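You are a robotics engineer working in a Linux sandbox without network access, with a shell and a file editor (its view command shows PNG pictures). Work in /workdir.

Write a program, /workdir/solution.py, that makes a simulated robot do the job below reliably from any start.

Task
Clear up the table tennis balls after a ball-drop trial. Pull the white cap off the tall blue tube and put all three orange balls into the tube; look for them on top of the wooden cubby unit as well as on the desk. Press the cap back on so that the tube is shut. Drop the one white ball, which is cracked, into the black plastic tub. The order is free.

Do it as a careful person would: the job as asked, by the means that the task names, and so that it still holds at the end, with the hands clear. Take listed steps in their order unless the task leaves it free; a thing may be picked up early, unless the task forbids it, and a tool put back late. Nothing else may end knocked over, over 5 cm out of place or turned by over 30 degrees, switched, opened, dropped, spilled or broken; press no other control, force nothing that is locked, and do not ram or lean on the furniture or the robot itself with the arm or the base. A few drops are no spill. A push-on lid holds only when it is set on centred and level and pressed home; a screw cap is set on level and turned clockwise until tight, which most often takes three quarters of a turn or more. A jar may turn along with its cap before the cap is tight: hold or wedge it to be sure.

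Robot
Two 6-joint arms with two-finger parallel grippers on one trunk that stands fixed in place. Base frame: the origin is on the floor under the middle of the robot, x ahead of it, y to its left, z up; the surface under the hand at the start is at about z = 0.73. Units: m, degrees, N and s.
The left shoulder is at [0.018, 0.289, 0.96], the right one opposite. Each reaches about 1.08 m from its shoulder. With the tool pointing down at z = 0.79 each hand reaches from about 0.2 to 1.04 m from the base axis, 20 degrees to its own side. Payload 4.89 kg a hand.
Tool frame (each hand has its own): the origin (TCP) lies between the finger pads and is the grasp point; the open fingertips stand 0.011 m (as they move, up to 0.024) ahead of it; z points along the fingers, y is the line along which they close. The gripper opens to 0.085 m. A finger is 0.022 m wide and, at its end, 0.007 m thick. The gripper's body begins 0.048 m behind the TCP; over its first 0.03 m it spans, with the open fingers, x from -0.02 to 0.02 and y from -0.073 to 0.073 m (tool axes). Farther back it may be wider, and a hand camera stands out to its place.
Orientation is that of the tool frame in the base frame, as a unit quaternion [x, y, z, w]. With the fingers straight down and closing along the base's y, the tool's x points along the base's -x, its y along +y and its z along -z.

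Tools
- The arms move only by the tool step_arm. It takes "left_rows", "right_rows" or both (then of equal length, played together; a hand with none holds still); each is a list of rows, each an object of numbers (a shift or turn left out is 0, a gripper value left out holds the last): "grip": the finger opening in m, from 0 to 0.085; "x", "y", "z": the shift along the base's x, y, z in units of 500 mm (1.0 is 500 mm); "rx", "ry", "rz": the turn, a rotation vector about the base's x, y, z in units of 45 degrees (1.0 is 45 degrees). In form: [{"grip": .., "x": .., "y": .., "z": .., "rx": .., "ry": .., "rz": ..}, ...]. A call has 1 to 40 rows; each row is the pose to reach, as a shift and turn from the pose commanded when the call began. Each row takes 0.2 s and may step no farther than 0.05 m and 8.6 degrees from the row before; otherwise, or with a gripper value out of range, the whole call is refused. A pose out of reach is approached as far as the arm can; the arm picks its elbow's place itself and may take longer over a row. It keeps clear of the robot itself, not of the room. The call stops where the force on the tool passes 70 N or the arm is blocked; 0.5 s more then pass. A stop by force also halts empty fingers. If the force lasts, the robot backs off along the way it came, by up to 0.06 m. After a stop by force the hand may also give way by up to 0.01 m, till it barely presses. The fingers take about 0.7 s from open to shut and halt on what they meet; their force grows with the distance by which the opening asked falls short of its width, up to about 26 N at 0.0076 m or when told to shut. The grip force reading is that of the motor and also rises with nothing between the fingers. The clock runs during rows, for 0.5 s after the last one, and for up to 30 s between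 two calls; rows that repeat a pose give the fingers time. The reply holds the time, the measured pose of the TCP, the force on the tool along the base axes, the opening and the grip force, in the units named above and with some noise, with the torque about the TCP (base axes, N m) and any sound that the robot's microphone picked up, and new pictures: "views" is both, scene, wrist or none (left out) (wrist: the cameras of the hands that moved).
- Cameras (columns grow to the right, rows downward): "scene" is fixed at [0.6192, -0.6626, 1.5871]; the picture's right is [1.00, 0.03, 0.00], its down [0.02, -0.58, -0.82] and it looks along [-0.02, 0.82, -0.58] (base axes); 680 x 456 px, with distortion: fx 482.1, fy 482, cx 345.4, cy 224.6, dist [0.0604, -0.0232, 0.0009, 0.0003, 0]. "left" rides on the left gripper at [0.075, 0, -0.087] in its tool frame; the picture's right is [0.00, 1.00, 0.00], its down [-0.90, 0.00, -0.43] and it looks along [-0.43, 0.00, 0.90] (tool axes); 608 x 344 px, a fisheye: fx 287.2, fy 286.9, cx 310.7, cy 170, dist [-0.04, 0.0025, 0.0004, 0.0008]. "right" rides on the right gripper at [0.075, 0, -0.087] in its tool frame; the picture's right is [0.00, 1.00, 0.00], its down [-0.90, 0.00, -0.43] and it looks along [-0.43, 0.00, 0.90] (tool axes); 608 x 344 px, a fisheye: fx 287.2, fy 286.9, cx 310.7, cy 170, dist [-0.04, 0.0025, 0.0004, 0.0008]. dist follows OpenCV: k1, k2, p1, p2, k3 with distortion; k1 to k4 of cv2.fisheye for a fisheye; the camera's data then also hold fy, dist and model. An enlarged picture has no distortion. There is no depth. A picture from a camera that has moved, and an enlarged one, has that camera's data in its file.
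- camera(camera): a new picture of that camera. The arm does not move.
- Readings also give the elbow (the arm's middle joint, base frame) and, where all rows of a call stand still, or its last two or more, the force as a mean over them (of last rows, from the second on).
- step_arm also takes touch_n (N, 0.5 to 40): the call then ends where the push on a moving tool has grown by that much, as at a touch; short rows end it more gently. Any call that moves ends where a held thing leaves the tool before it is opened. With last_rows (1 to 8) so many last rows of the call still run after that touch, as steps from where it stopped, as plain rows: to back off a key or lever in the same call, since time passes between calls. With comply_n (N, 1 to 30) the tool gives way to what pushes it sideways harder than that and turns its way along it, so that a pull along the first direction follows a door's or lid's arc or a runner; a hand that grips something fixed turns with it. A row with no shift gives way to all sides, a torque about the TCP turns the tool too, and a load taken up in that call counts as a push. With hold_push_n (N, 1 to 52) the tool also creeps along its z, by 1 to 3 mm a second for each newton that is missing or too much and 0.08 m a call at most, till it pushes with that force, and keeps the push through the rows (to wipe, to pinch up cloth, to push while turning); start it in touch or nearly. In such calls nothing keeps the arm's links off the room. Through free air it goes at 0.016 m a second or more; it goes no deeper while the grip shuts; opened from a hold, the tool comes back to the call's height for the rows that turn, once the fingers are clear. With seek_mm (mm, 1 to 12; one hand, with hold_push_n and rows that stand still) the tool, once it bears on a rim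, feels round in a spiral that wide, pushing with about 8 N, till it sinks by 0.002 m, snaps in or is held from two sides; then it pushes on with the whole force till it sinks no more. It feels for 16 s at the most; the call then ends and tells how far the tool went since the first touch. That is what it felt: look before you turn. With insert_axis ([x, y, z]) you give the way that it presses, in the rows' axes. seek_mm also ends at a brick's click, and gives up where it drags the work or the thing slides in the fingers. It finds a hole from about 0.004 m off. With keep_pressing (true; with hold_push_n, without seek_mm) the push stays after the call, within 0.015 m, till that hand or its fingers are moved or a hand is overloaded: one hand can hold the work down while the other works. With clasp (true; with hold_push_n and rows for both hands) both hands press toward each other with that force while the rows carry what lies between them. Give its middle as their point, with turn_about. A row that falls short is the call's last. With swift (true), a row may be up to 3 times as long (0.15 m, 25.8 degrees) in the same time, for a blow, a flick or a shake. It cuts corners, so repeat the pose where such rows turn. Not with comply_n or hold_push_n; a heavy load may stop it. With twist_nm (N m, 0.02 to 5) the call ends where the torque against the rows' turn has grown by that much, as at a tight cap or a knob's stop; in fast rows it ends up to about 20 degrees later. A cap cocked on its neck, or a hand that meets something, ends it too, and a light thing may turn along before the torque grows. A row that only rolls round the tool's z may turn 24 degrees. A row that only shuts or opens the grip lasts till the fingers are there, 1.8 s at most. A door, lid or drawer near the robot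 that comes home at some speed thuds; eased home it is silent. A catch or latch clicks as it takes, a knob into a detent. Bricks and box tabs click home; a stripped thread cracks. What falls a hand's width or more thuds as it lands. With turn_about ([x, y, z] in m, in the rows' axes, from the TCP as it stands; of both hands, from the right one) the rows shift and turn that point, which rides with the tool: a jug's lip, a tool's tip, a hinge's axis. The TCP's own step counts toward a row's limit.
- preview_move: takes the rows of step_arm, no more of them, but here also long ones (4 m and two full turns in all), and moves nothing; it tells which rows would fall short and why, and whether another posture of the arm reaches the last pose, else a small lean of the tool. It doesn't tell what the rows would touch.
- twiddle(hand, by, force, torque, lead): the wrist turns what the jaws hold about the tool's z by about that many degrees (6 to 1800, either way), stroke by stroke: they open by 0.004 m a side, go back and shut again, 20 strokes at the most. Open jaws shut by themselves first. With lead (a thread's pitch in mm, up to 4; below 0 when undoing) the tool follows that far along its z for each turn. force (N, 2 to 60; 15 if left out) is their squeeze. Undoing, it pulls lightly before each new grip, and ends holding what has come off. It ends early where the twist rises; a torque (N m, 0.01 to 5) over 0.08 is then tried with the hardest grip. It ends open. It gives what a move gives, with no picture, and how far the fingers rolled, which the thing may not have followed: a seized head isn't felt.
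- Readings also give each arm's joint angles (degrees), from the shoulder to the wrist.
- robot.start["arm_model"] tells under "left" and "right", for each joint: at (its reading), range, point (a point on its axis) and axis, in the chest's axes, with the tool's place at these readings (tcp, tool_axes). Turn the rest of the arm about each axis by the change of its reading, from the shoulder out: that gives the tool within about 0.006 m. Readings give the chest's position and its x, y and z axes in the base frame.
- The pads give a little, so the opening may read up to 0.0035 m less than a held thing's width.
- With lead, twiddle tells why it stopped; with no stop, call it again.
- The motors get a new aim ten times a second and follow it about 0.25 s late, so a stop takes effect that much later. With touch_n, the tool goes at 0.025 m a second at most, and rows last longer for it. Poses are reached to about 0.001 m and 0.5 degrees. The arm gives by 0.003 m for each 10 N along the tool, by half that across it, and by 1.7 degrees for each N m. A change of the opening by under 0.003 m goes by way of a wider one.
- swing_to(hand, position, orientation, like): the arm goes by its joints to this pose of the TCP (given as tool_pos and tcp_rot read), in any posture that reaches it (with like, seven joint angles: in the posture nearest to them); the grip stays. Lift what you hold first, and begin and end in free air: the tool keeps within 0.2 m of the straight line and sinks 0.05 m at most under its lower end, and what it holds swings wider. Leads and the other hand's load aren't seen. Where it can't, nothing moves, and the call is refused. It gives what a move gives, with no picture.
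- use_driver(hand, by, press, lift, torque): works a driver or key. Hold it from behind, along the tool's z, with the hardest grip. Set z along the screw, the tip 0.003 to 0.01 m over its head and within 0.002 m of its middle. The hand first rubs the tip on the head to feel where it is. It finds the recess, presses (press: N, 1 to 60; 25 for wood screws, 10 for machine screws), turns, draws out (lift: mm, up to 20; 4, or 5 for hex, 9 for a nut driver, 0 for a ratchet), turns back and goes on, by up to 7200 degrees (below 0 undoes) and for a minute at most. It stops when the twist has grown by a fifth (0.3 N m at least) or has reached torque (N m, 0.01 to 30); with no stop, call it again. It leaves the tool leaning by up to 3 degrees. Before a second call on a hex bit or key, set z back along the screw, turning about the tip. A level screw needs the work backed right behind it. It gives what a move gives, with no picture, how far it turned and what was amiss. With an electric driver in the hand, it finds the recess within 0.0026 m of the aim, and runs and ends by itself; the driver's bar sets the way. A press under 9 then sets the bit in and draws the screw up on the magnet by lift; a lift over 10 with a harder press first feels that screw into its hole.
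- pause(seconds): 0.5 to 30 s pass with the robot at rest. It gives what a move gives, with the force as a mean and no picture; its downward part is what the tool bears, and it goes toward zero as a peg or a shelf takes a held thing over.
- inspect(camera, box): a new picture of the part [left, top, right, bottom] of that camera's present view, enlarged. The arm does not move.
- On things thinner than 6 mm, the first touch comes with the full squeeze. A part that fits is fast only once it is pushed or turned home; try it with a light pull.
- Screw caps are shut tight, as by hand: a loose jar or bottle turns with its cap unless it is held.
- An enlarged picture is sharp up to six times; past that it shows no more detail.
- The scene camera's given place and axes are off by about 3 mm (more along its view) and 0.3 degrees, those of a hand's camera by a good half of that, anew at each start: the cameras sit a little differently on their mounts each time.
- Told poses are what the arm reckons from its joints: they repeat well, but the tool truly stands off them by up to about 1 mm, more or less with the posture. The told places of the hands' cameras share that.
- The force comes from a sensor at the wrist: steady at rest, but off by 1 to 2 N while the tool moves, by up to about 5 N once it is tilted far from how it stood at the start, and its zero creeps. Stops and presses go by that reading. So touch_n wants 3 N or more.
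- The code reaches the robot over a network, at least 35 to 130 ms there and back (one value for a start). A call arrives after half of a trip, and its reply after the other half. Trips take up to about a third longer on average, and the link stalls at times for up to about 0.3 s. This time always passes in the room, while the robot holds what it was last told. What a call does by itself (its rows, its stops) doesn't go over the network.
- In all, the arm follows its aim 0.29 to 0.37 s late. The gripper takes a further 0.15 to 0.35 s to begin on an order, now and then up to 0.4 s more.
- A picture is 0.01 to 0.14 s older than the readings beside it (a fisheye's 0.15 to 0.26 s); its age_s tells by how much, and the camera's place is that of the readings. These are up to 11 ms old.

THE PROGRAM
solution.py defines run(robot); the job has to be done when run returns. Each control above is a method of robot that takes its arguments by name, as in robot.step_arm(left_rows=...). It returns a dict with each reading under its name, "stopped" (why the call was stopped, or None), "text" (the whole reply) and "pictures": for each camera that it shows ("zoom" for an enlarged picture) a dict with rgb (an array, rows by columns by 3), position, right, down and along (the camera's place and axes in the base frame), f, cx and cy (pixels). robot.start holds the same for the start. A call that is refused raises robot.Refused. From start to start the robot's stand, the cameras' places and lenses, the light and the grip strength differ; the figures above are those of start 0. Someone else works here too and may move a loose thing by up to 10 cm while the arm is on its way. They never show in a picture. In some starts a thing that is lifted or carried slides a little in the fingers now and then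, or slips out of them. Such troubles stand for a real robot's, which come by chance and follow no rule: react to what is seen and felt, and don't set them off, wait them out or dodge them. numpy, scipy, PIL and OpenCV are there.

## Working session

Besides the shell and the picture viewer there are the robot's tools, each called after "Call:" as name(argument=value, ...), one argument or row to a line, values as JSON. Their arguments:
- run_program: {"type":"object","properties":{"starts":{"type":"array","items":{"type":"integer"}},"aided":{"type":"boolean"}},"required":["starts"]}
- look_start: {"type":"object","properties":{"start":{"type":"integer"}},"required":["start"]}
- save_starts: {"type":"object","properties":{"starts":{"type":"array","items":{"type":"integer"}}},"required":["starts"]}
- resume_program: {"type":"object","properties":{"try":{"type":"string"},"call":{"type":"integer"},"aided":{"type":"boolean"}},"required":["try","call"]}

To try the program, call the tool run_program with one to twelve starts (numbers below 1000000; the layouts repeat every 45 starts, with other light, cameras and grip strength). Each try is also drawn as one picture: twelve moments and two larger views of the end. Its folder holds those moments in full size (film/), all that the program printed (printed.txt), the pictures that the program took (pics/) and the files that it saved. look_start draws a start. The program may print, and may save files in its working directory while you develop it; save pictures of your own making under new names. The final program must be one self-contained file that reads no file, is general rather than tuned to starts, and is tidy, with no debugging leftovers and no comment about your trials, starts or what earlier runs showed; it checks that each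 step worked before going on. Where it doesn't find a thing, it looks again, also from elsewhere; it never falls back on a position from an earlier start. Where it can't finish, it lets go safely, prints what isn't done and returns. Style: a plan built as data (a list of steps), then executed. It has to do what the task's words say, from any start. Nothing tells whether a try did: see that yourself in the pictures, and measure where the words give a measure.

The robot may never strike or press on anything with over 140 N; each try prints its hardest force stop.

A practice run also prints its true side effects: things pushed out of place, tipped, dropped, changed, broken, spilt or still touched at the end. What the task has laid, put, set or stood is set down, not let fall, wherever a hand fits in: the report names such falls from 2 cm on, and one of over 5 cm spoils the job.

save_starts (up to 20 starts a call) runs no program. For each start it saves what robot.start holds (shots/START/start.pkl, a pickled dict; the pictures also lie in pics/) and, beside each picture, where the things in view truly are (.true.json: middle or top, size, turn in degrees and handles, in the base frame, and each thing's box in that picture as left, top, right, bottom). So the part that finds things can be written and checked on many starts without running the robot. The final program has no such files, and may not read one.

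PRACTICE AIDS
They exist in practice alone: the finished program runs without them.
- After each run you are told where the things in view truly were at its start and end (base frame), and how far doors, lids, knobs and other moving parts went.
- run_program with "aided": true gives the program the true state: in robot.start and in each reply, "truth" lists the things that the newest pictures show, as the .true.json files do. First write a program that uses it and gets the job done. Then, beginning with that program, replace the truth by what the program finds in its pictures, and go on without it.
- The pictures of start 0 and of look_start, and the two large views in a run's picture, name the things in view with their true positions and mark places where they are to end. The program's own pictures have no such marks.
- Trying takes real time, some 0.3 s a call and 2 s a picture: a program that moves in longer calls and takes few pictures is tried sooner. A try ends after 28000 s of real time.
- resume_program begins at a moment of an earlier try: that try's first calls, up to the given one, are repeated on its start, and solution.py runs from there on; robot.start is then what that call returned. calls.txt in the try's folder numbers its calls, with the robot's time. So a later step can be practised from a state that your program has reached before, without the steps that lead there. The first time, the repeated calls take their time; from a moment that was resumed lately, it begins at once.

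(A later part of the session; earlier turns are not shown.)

Call:
run_program(
  starts=[135,2025,3003,7777,15015,30030,51051,123456,255255,404040,510510,909091],
  aided=false,
)

```text
start 135: the program ran to its end; ended at 246 s after 163 calls; force stops 0; side effects: none; picture: runs/040_start135/film.png
truly, at the start (base frame, m): ball tube middle [0.55, -0.12, 0.797], turned 180.0 degrees; table tennis ball middle [0.992, 0.13, 1.046], turned 44.0 degrees; table tennis ball middle [0.62, 0.085, 0.754], turned -15.0 degrees; table tennis ball middle [0.635, 0.02, 0.754], turned 179.0 degrees; cracked ball middle [0.696, 0.003, 0.751], turned -83.0 degrees; plastic tub middle [0.867, 0.212, 0.956], turned 180.0 degrees; ball tube cap middle [0.55, -0.12, 0.868], turned 180.0 degrees
truly, at the end (base frame, m): ball tube middle [0.551, -0.12, 0.797], turned 180.0 degrees; plastic tub middle [0.867, 0.212, 0.956], turned 180.0 degrees; ball tube cap middle [0.551, -0.12, 0.868], turned -175.0 degrees; usb stick middle [0.636, -0.125, 0.734], turned -110.0 degrees; gamepad plug middle [0.723, -0.361, 0.742], turned 13.0 degrees; ball tray middle [0.66, 0.07, 0.746], turned 180.0 degrees
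truly, parts that move: glue gun trigger slides from 0 (shut) to 7 (open) mm: -0 at the start, -0 to -0 on the way, -0 at the end; glue gun power button slides from 0 (shut) to 2 (open) mm: -0 at the start, -0 to -0 on the way, -0 at the end; space bar slides from 0 (shut) to 1 (open) mm: -0 at the start, -0 to -0 on the way, -0 at the end
The job is done.

start 2025: the program ran to its end; ended at 244 s after 163 calls; force stops 0; side effects: none; picture: runs/040_start2025/film.png
truly, at the start (base frame, m): ball tube middle [0.55, -0.12, 0.797], turned 180.0 degrees; table tennis ball middle [0.992, 0.13, 1.046], turned 44.0 degrees; table tennis ball middle [0.62, 0.085, 0.754], turned -15.0 degrees; table tennis ball middle [0.635, 0.02, 0.754], turned 179.0 degrees; cracked ball middle [0.696, 0.003, 0.751], turned -83.0 degrees; plastic tub middle [0.867, 0.212, 0.956], turned 180.0 degrees; ball tube cap middle [0.55, -0.12, 0.868], turned 180.0 degrees
truly, at the end (base frame, m): ball tube middle [0.55, -0.12, 0.797], turned -180.0 degrees; cracked ball middle [0.878, 0.213, 0.908], turned -31.0 degrees; plastic tub middle [0.867, 0.212, 0.956], turned 180.0 degrees; ball tube cap middle [0.55, -0.12, 0.868], turned -179.0 degrees; usb stick middle [0.636, -0.125, 0.734], turned -110.0 degrees; gamepad plug middle [0.723, -0.361, 0.742], turned 13.0 degrees; ball tray middle [0.66, 0.07, 0.746], turned 180.0 degrees
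truly, parts that move: space bar slides from 0 (shut) to 1 (open) mm: -0 at the start, -0 to -0 on the way, -0 at the end
The job is done.

start 3003: the program ran to its end; ended at 257 s after 163 calls; force stops 0; side effects: none; picture: runs/040_start3003/film.png
truly, at the start (base frame, m): ball tube middle [0.5, -0.12, 0.797], turned 180.0 degrees; table tennis ball middle [0.942, 0.13, 1.046], turned 44.0 degrees; table tennis ball middle [0.57, 0.085, 0.754], turned -15.0 degrees; table tennis ball middle [0.585, 0.02, 0.754], turned 179.0 degrees; cracked ball middle [0.646, 0.003, 0.751], turned -83.0 degrees; plastic tub middle [0.817, 0.212, 0.956], turned 180.0 degrees; ball tube cap middle [0.5, -0.12, 0.868], turned 180.0 degrees
truly, at the end (base frame, m): ball tube middle [0.5, -0.12, 0.797], turned -180.0 degrees; plastic tub middle [0.817, 0.212, 0.956], turned 180.0 degrees; ball tube cap middle [0.5, -0.12, 0.868], turned -179.0 degrees; usb stick middle [0.586, -0.125, 0.734], turned -110.0 degrees; gamepad plug middle [0.673, -0.361, 0.742], turned 13.0 degrees; ball tray middle [0.61, 0.07, 0.746], turned -180.0 degrees; wooden riser middle [0.817, 0.212, 0.809], turned 180.0 degrees
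truly, parts that move: glue gun trigger slides from 0 (shut) to 7 (open) mm: -0 at the start, -0 to -0 on the way, -0 at the end; space bar slides from 0 (shut) to 1 (open) mm: -0 at the start, -0 to -0 on the way, -0 at the end
The job is done.

start 7777: the program ran to its end; ended at 246 s after 163 calls; force stops 0; side effects: none; picture: runs/040_start7777/film.png
truly, at the start (base frame, m): ball tube middle [0.5, -0.12, 0.797], turned 180.0 degrees; table tennis ball middle [0.942, 0.13, 1.046], turned 44.0 degrees; table tennis ball middle [0.57, 0.085, 0.754], turned -15.0 degrees; table tennis ball middle [0.585, 0.02, 0.754], turned 179.0 degrees; cracked ball middle [0.646, 0.003, 0.751], turned -83.0 degrees; plastic tub middle [0.817, 0.212, 0.956], turned 180.0 degrees; ball tube cap middle [0.5, -0.12, 0.868], turned 180.0 degrees
truly, at the end (base frame, m): ball tube middle [0.5, -0.12, 0.797], turned -180.0 degrees; cracked ball middle [0.822, 0.216, 0.909], turned -28.0 degrees; plastic tub middle [0.817, 0.212, 0.956], turned 180.0 degrees; ball tube cap middle [0.5, -0.12, 0.868], turned 180.0 degrees; usb stick middle [0.586, -0.125, 0.734], turned -110.0 degrees; gamepad plug middle [0.673, -0.361, 0.742], turned 13.0 degrees; ball tray middle [0.61, 0.07, 0.746], turned -180.0 degrees; wooden riser middle [0.817, 0.212, 0.809], turned 180.0 degrees
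truly, parts that move: space bar slides from 0 (shut) to 1 (open) mm: -0 at the start, -0 to -0 on the way, -0 at the end
The job is done.

start 15015: the program ran to its end; ended at 246 s after 163 calls; force stops 0; side effects: none; picture: runs/040_start15015/film.png
truly, at the start (base frame, m): ball tube middle [0.5, -0.12, 0.797], turned -180.0 degrees; table tennis ball middle [0.942, 0.13, 1.046], turned 44.0 degrees; table tennis ball middle [0.57, 0.085, 0.754], turned -15.0 degrees; table tennis ball middle [0.585, 0.02, 0.754], turned 179.0 degrees; cracked ball middle [0.646, 0.003, 0.751], turned -83.0 degrees; plastic tub middle [0.817, 0.212, 0.956], turned -180.0 degrees
truly, at the end (base frame, m): ball tube middle [0.5, -0.12, 0.797], turned -180.0 degrees; cracked ball middle [0.821, 0.216, 0.909], turned -29.0 degrees; plastic tub middle [0.817, 0.212, 0.956], turned -180.0 degrees; ball tube cap middle [0.5, -0.12, 0.868], turned -179.0 degrees; usb stick middle [0.586, -0.125, 0.734], turned -110.0 degrees; gamepad plug middle [0.673, -0.361, 0.742], turned 13.0 degrees; ball tray middle [0.61, 0.07, 0.746], turned -180.0 degrees; wooden riser middle [0.817, 0.212, 0.809], turned -180.0 degrees
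truly, parts that move: space bar slides from 0 (shut) to 1 (open) mm: -0 at the start, -0 to -0 on the way, -0 at the end
The job is done.

start 30030: the program ran to its end; ended at 240 s after 163 calls; force stops 0; side effects: none; picture: runs/040_start30030/film.png
truly, at the start (base frame, m): ball tube middle [0.55, -0.12, 0.797], turned 180.0 degrees; table tennis ball middle [0.992, 0.13, 1.046], turned 44.0 degrees; table tennis ball middle [0.62, 0.085, 0.754], turned -15.0 degrees; table tennis ball middle [0.635, 0.02, 0.754], turned 179.0 degrees; cracked ball middle [0.696, 0.003, 0.751], turned -83.0 degrees; plastic tub middle [0.867, 0.212, 0.956], turned 180.0 degrees
truly, at the end (base frame, m): ball tube middle [0.55, -0.12, 0.797], turned -180.0 degrees; plastic tub middle [0.867, 0.212, 0.956], turned 180.0 degrees; ball tube cap middle [0.55, -0.12, 0.868], turned -179.0 degrees; usb stick middle [0.636, -0.125, 0.734], turned -110.0 degrees; gamepad plug middle [0.723, -0.361, 0.742], turned 13.0 degrees; ball tray middle [0.66, 0.07, 0.746], turned 180.0 degrees
truly, parts that move: glue gun trigger slides from 0 (shut) to 7 (open) mm: -0 at the start, -0 to -0 on the way, -0 at the end; space bar slides from 0 (shut) to 1 (open) mm: -0 at the start, -0 to -0 on the way, -0 at the end
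The job is done.

start 51051: the program ran to its end; ended at 247 s after 163 calls; force stops 0; side effects: none; picture: runs/040_start51051/film.png
truly, at the start (base frame, m): ball tube middle [0.55, -0.12, 0.797], turned 180.0 degrees; table tennis ball middle [0.992, 0.13, 1.046], turned 44.0 degrees; table tennis ball middle [0.62, 0.085, 0.754], turned -15.0 degrees; table tennis ball middle [0.635, 0.02, 0.754], turned 179.0 degrees; cracked ball middle [0.696, 0.003, 0.751], turned -83.0 degrees; plastic tub middle [0.867, 0.212, 0.956], turned 180.0 degrees; ball tube cap middle [0.55, -0.12, 0.868], turned 180.0 degrees
truly, at the end (base frame, m): ball tube middle [0.55, -0.12, 0.797], turned -180.0 degrees; plastic tub middle [0.867, 0.212, 0.956], turned 180.0 degrees; ball tube cap middle [0.55, -0.12, 0.868], turned -179.0 degrees; usb stick middle [0.636, -0.125, 0.734], turned -110.0 degrees; gamepad plug middle [0.723, -0.361, 0.742], turned 13.0 degrees; ball tray middle [0.66, 0.07, 0.746], turned 180.0 degrees
truly, parts that move: glue gun trigger slides from 0 (shut) to 7 (open) mm: -0 at the start, -0 to -0 on the way, -0 at the end; glue gun power button slides from 0 (shut) to 2 (open) mm: -0 at the start, -0 to -0 on the way, -0 at the end; space bar slides from 0 (shut) to 1 (open) mm: -0 at the start, -0 to -0 on the way, -0 at the end
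The job is done.

start 123456: the program ran to its end; ended at 263 s after 166 calls; force stops 0; side effects: none; picture: runs/040_start123456/film.png
truly, at the start (base frame, m): ball tube middle [0.55, -0.12, 0.797], turned 180.0 degrees; table tennis ball middle [0.992, 0.13, 1.046], turned 44.0 degrees; table tennis ball middle [0.62, 0.085, 0.754], turned -15.0 degrees; table tennis ball middle [0.635, 0.02, 0.754], turned 179.0 degrees; cracked ball middle [0.696, 0.003, 0.751], turned -83.0 degrees; plastic tub middle [0.867, 0.212, 0.956], turned 180.0 degrees; ball tube cap middle [0.55, -0.12, 0.868], turned 180.0 degrees
truly, at the end (base frame, m): ball tube middle [0.55, -0.119, 0.797], turned -180.0 degrees; plastic tub middle [0.867, 0.212, 0.956], turned 180.0 degrees; ball tube cap middle [0.55, -0.119, 0.868], turned -178.0 degrees; usb stick middle [0.636, -0.125, 0.734], turned -110.0 degrees; gamepad plug middle [0.723, -0.361, 0.742], turned 13.0 degrees; ball tray middle [0.66, 0.07, 0.746], turned 180.0 degrees
truly, parts that move: glue gun trigger slides from 0 (shut) to 7 (open) mm: -0 at the start, -0 to -0 on the way, -0 at the end; glue gun power button slides from 0 (shut) to 2 (open) mm: -0 at the start, -0 to -0 on the way, -0 at the end; space bar slides from 0 (shut) to 1 (open) mm: -0 at the start, -0 to -0 on the way, -0 at the end
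The job is done.

start 255255: the program ran to its end; ended at 252 s after 163 calls; force stops 0; side effects: none; picture: runs/040_start255255/film.png
truly, at the start (base frame, m): ball tube middle [0.55, -0.12, 0.797], turned -180.0 degrees; table tennis ball middle [0.992, 0.13, 1.046], turned 44.0 degrees; table tennis ball middle [0.62, 0.085, 0.754], turned -15.0 degrees; table tennis ball middle [0.635, 0.02, 0.754], turned 179.0 degrees; cracked ball middle [0.696, 0.003, 0.751], turned -83.0 degrees; plastic tub middle [0.867, 0.212, 0.956], turned -180.0 degrees
truly, at the end (base frame, m): ball tube middle [0.55, -0.12, 0.797], turned -180.0 degrees; cracked ball middle [0.877, 0.213, 0.908], turned -30.0 degrees; plastic tub middle [0.867, 0.212, 0.956], turned 180.0 degrees; ball tube cap middle [0.55, -0.12, 0.868], turned -180.0 degrees; usb stick middle [0.636, -0.125, 0.734], turned -110.0 degrees; gamepad plug middle [0.723, -0.361, 0.742], turned 13.0 degrees; ball tray middle [0.66, 0.07, 0.746], turned -180.0 degrees
truly, parts that move: space bar slides from 0 (shut) to 1 (open) mm: -0 at the start, -0 to -0 on the way, -0 at the end
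The job is done.

start 404040: the program ran to its end; ended at 242 s after 163 calls; force stops 0; side effects: none; picture: runs/040_start404040/film.png
truly, at the start (base frame, m): ball tube middle [0.5, -0.12, 0.797], turned 180.0 degrees; table tennis ball middle [0.942, 0.13, 1.046], turned 44.0 degrees; table tennis ball middle [0.57, 0.085, 0.754], turned -15.0 degrees; table tennis ball middle [0.585, 0.02, 0.754], turned 179.0 degrees; cracked ball middle [0.646, 0.003, 0.751], turned -83.0 degrees; plastic tub middle [0.817, 0.212, 0.956], turned 180.0 degrees; ball tube cap middle [0.5, -0.12, 0.868], turned 180.0 degrees
truly, at the end (base frame, m): ball tube middle [0.5, -0.12, 0.797], turned -180.0 degrees; cracked ball middle [0.823, 0.216, 0.909], turned -26.0 degrees; plastic tub middle [0.817, 0.212, 0.956], turned 180.0 degrees; ball tube cap middle [0.5, -0.12, 0.868], turned 180.0 degrees; usb stick middle [0.586, -0.125, 0.734], turned -110.0 degrees; gamepad plug middle [0.673, -0.361, 0.742], turned 13.0 degrees; ball tray middle [0.611, 0.07, 0.746], turned -180.0 degrees; wooden riser middle [0.817, 0.212, 0.809], turned 180.0 degrees
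truly, parts that move: glue gun power button slides from 0 (shut) to 2 (open) mm: -0 at the start, -0 to -0 on the way, -0 at the end; space bar slides from 0 (shut) to 1 (open) mm: -0 at the start, -0 to -0 on the way, -0 at the end
The job is done.

start 510510: the program ran to its end; ended at 253 s after 166 calls; force stops 0; side effects: none; picture: runs/040_start510510/film.png
truly, at the start (base frame, m): ball tube middle [0.5, -0.12, 0.797], turned -180.0 degrees; table tennis ball middle [0.942, 0.13, 1.046], turned 44.0 degrees; table tennis ball middle [0.57, 0.085, 0.754], turned -15.0 degrees; table tennis ball middle [0.585, 0.02, 0.754], turned 179.0 degrees; cracked ball middle [0.646, 0.003, 0.751], turned -83.0 degrees; plastic tub middle [0.817, 0.212, 0.956], turned -180.0 degrees
truly, at the end (base frame, m): ball tube middle [0.5, -0.12, 0.797], turned -180.0 degrees; plastic tub middle [0.817, 0.212, 0.956], turned 180.0 degrees; ball tube cap middle [0.5, -0.12, 0.868], turned -178.0 degrees; usb stick middle [0.586, -0.125, 0.734], turned -110.0 degrees; gamepad plug middle [0.673, -0.361, 0.742], turned 13.0 degrees; ball tray middle [0.61, 0.07, 0.746], turned -180.0 degrees; wooden riser middle [0.817, 0.212, 0.809], turned 180.0 degrees
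truly, parts that move: space bar slides from 0 (shut) to 1 (open) mm: -0 at the start, -0 to -0 on the way, -0 at the end
The job is done.

start 909091: the program ran to its end; ended at 245 s after 163 calls; force stops 0; side effects: none; picture: runs/040_start909091/film.png
truly, at the start (base frame, m): ball tube middle [0.5, -0.07, 0.797], turned 180.0 degrees; table tennis ball middle [0.942, 0.18, 1.046], turned 44.0 degrees; table tennis ball middle [0.57, 0.135, 0.754], turned -15.0 degrees; table tennis ball middle [0.585, 0.07, 0.754], turned 179.0 degrees; cracked ball middle [0.646, 0.053, 0.751], turned -83.0 degrees; plastic tub middle [0.817, 0.262, 0.956], turned 180.0 degrees; ball tube cap middle [0.5, -0.07, 0.868], turned 180.0 degrees
truly, at the end (base frame, m): ball tube middle [0.501, -0.07, 0.797], turned 180.0 degrees; plastic tub middle [0.817, 0.262, 0.956], turned 180.0 degrees; ball tube cap middle [0.501, -0.07, 0.868], turned 174.0 degrees; usb stick middle [0.586, -0.075, 0.734], turned -110.0 degrees; gamepad plug middle [0.673, -0.311, 0.742], turned 13.0 degrees; ball tray middle [0.61, 0.119, 0.746], turned 180.0 degrees; wooden riser middle [0.817, 0.262, 0.809], turned 180.0 degrees
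truly, parts that move: glue gun power button slides from 0 (shut) to 2 (open) mm: -0 at the start, -0 to -0 on the way, -0 at the end; space bar slides from 0 (shut) to 1 (open) mm: -0 at the start, -0 to -0 on the way, -0 at the end
The job is done.
```

```bash
cd /workdir && python3 dev/verify.py 'runs/040_*' dev/v040.png; python3 - <<'E'
import glob
from PIL import Image, ImageDraw
runs=sorted(glob.glob('/workdir/runs/040_*'))
o=Image.new('RGB',(4*400,3*268))
for i,r in enumerate(runs):
    im=Image.open(r+'/film.png').convert('RGB').crop((20,600,620,1000)).resize((400,268))
    ImageDraw.Draw(im).text((4,4),r.split('start')[1],fill=(255,255,0))
    o.paste(im,((i%4)*400,(i//4)*268))
o.save('/workdir/dev/e040.png')
E
for s in 123456 510510; do diff <(cut -d' ' -f4- runs/040_start135/calls.txt) <(cut -d' ' -f4- runs/040_start$s/calls.txt) | head -8; done; cmp solution.py dev/solution_040.py && echo same
```

```text
151a152,154
> pause
> camera
> step_arm
151a152,154
> pause
> camera
> step_arm
same
```

View /workdir/dev/v040.png

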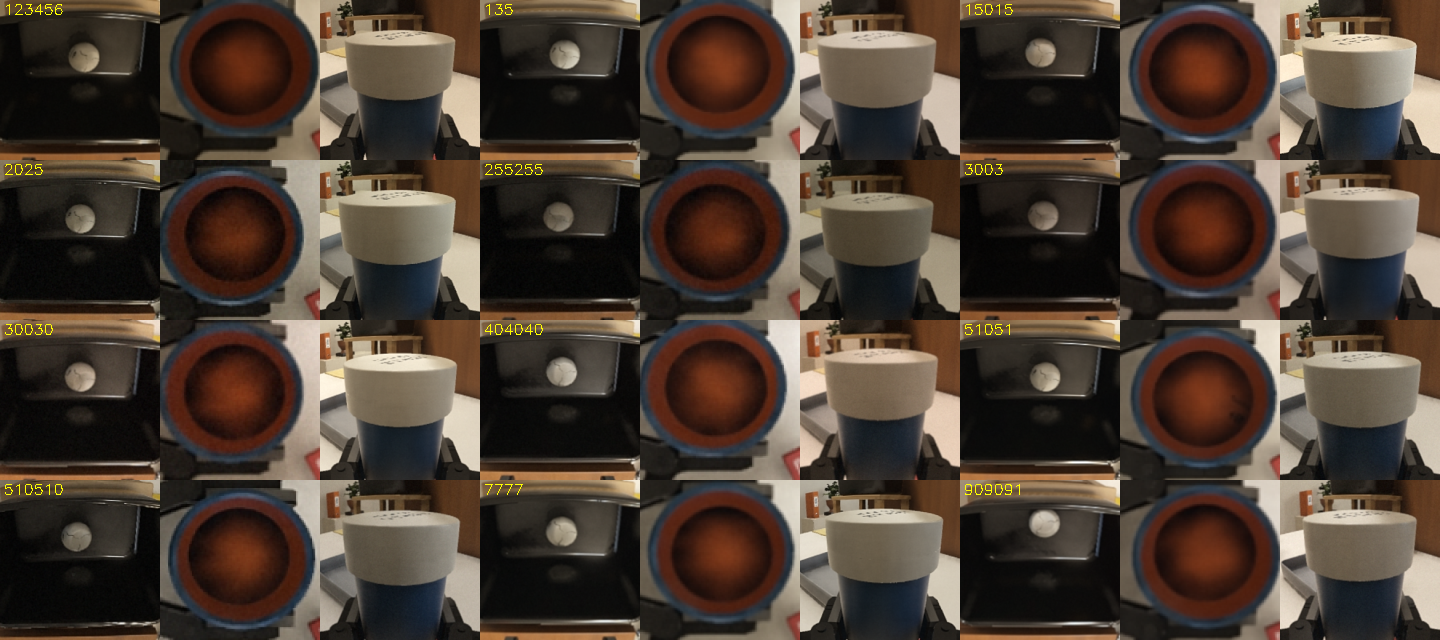

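View /workdir/dev/e040.png

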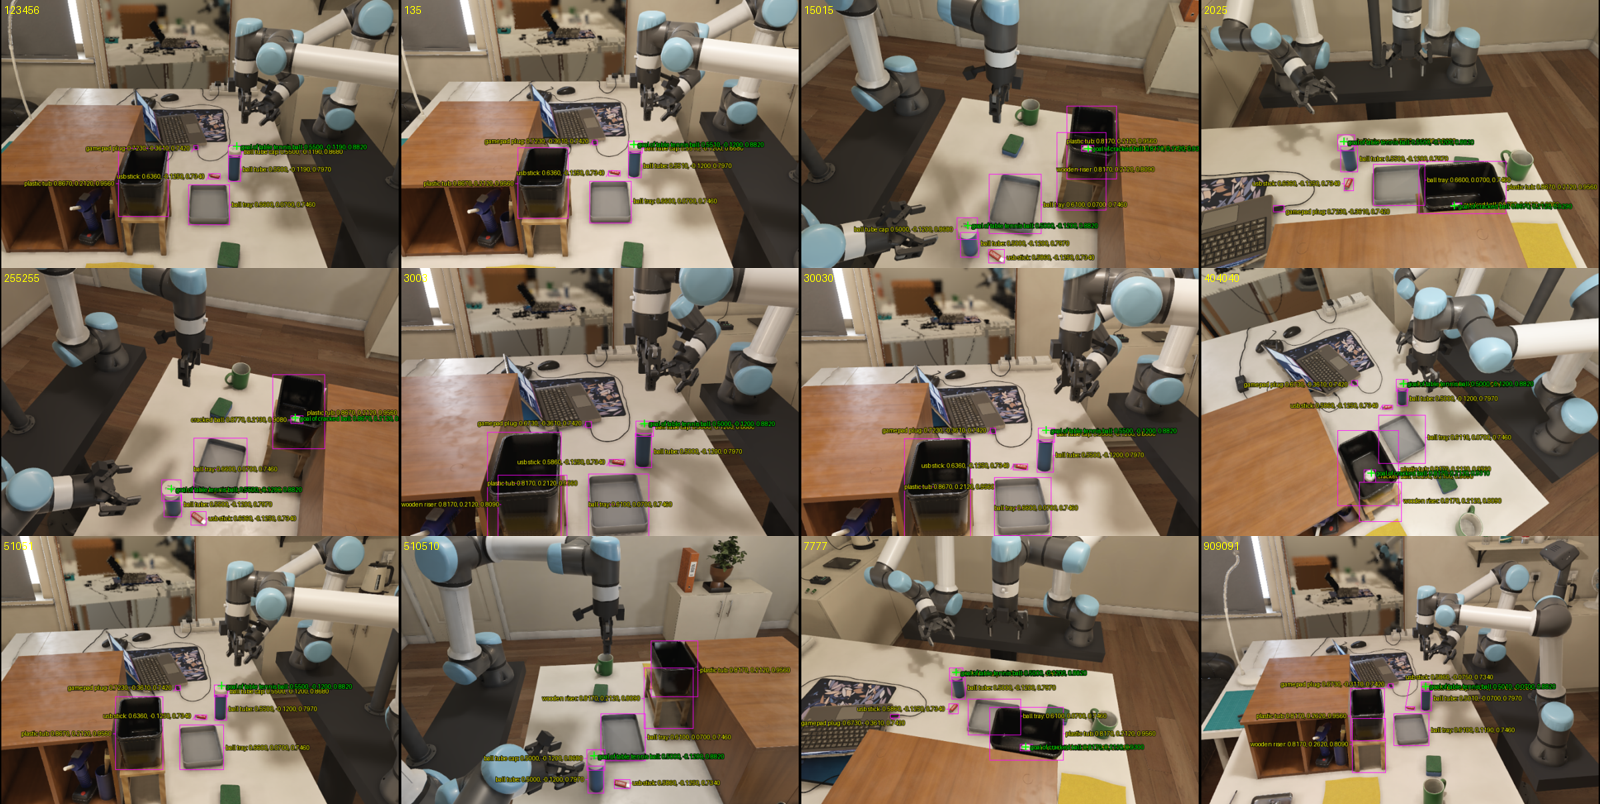

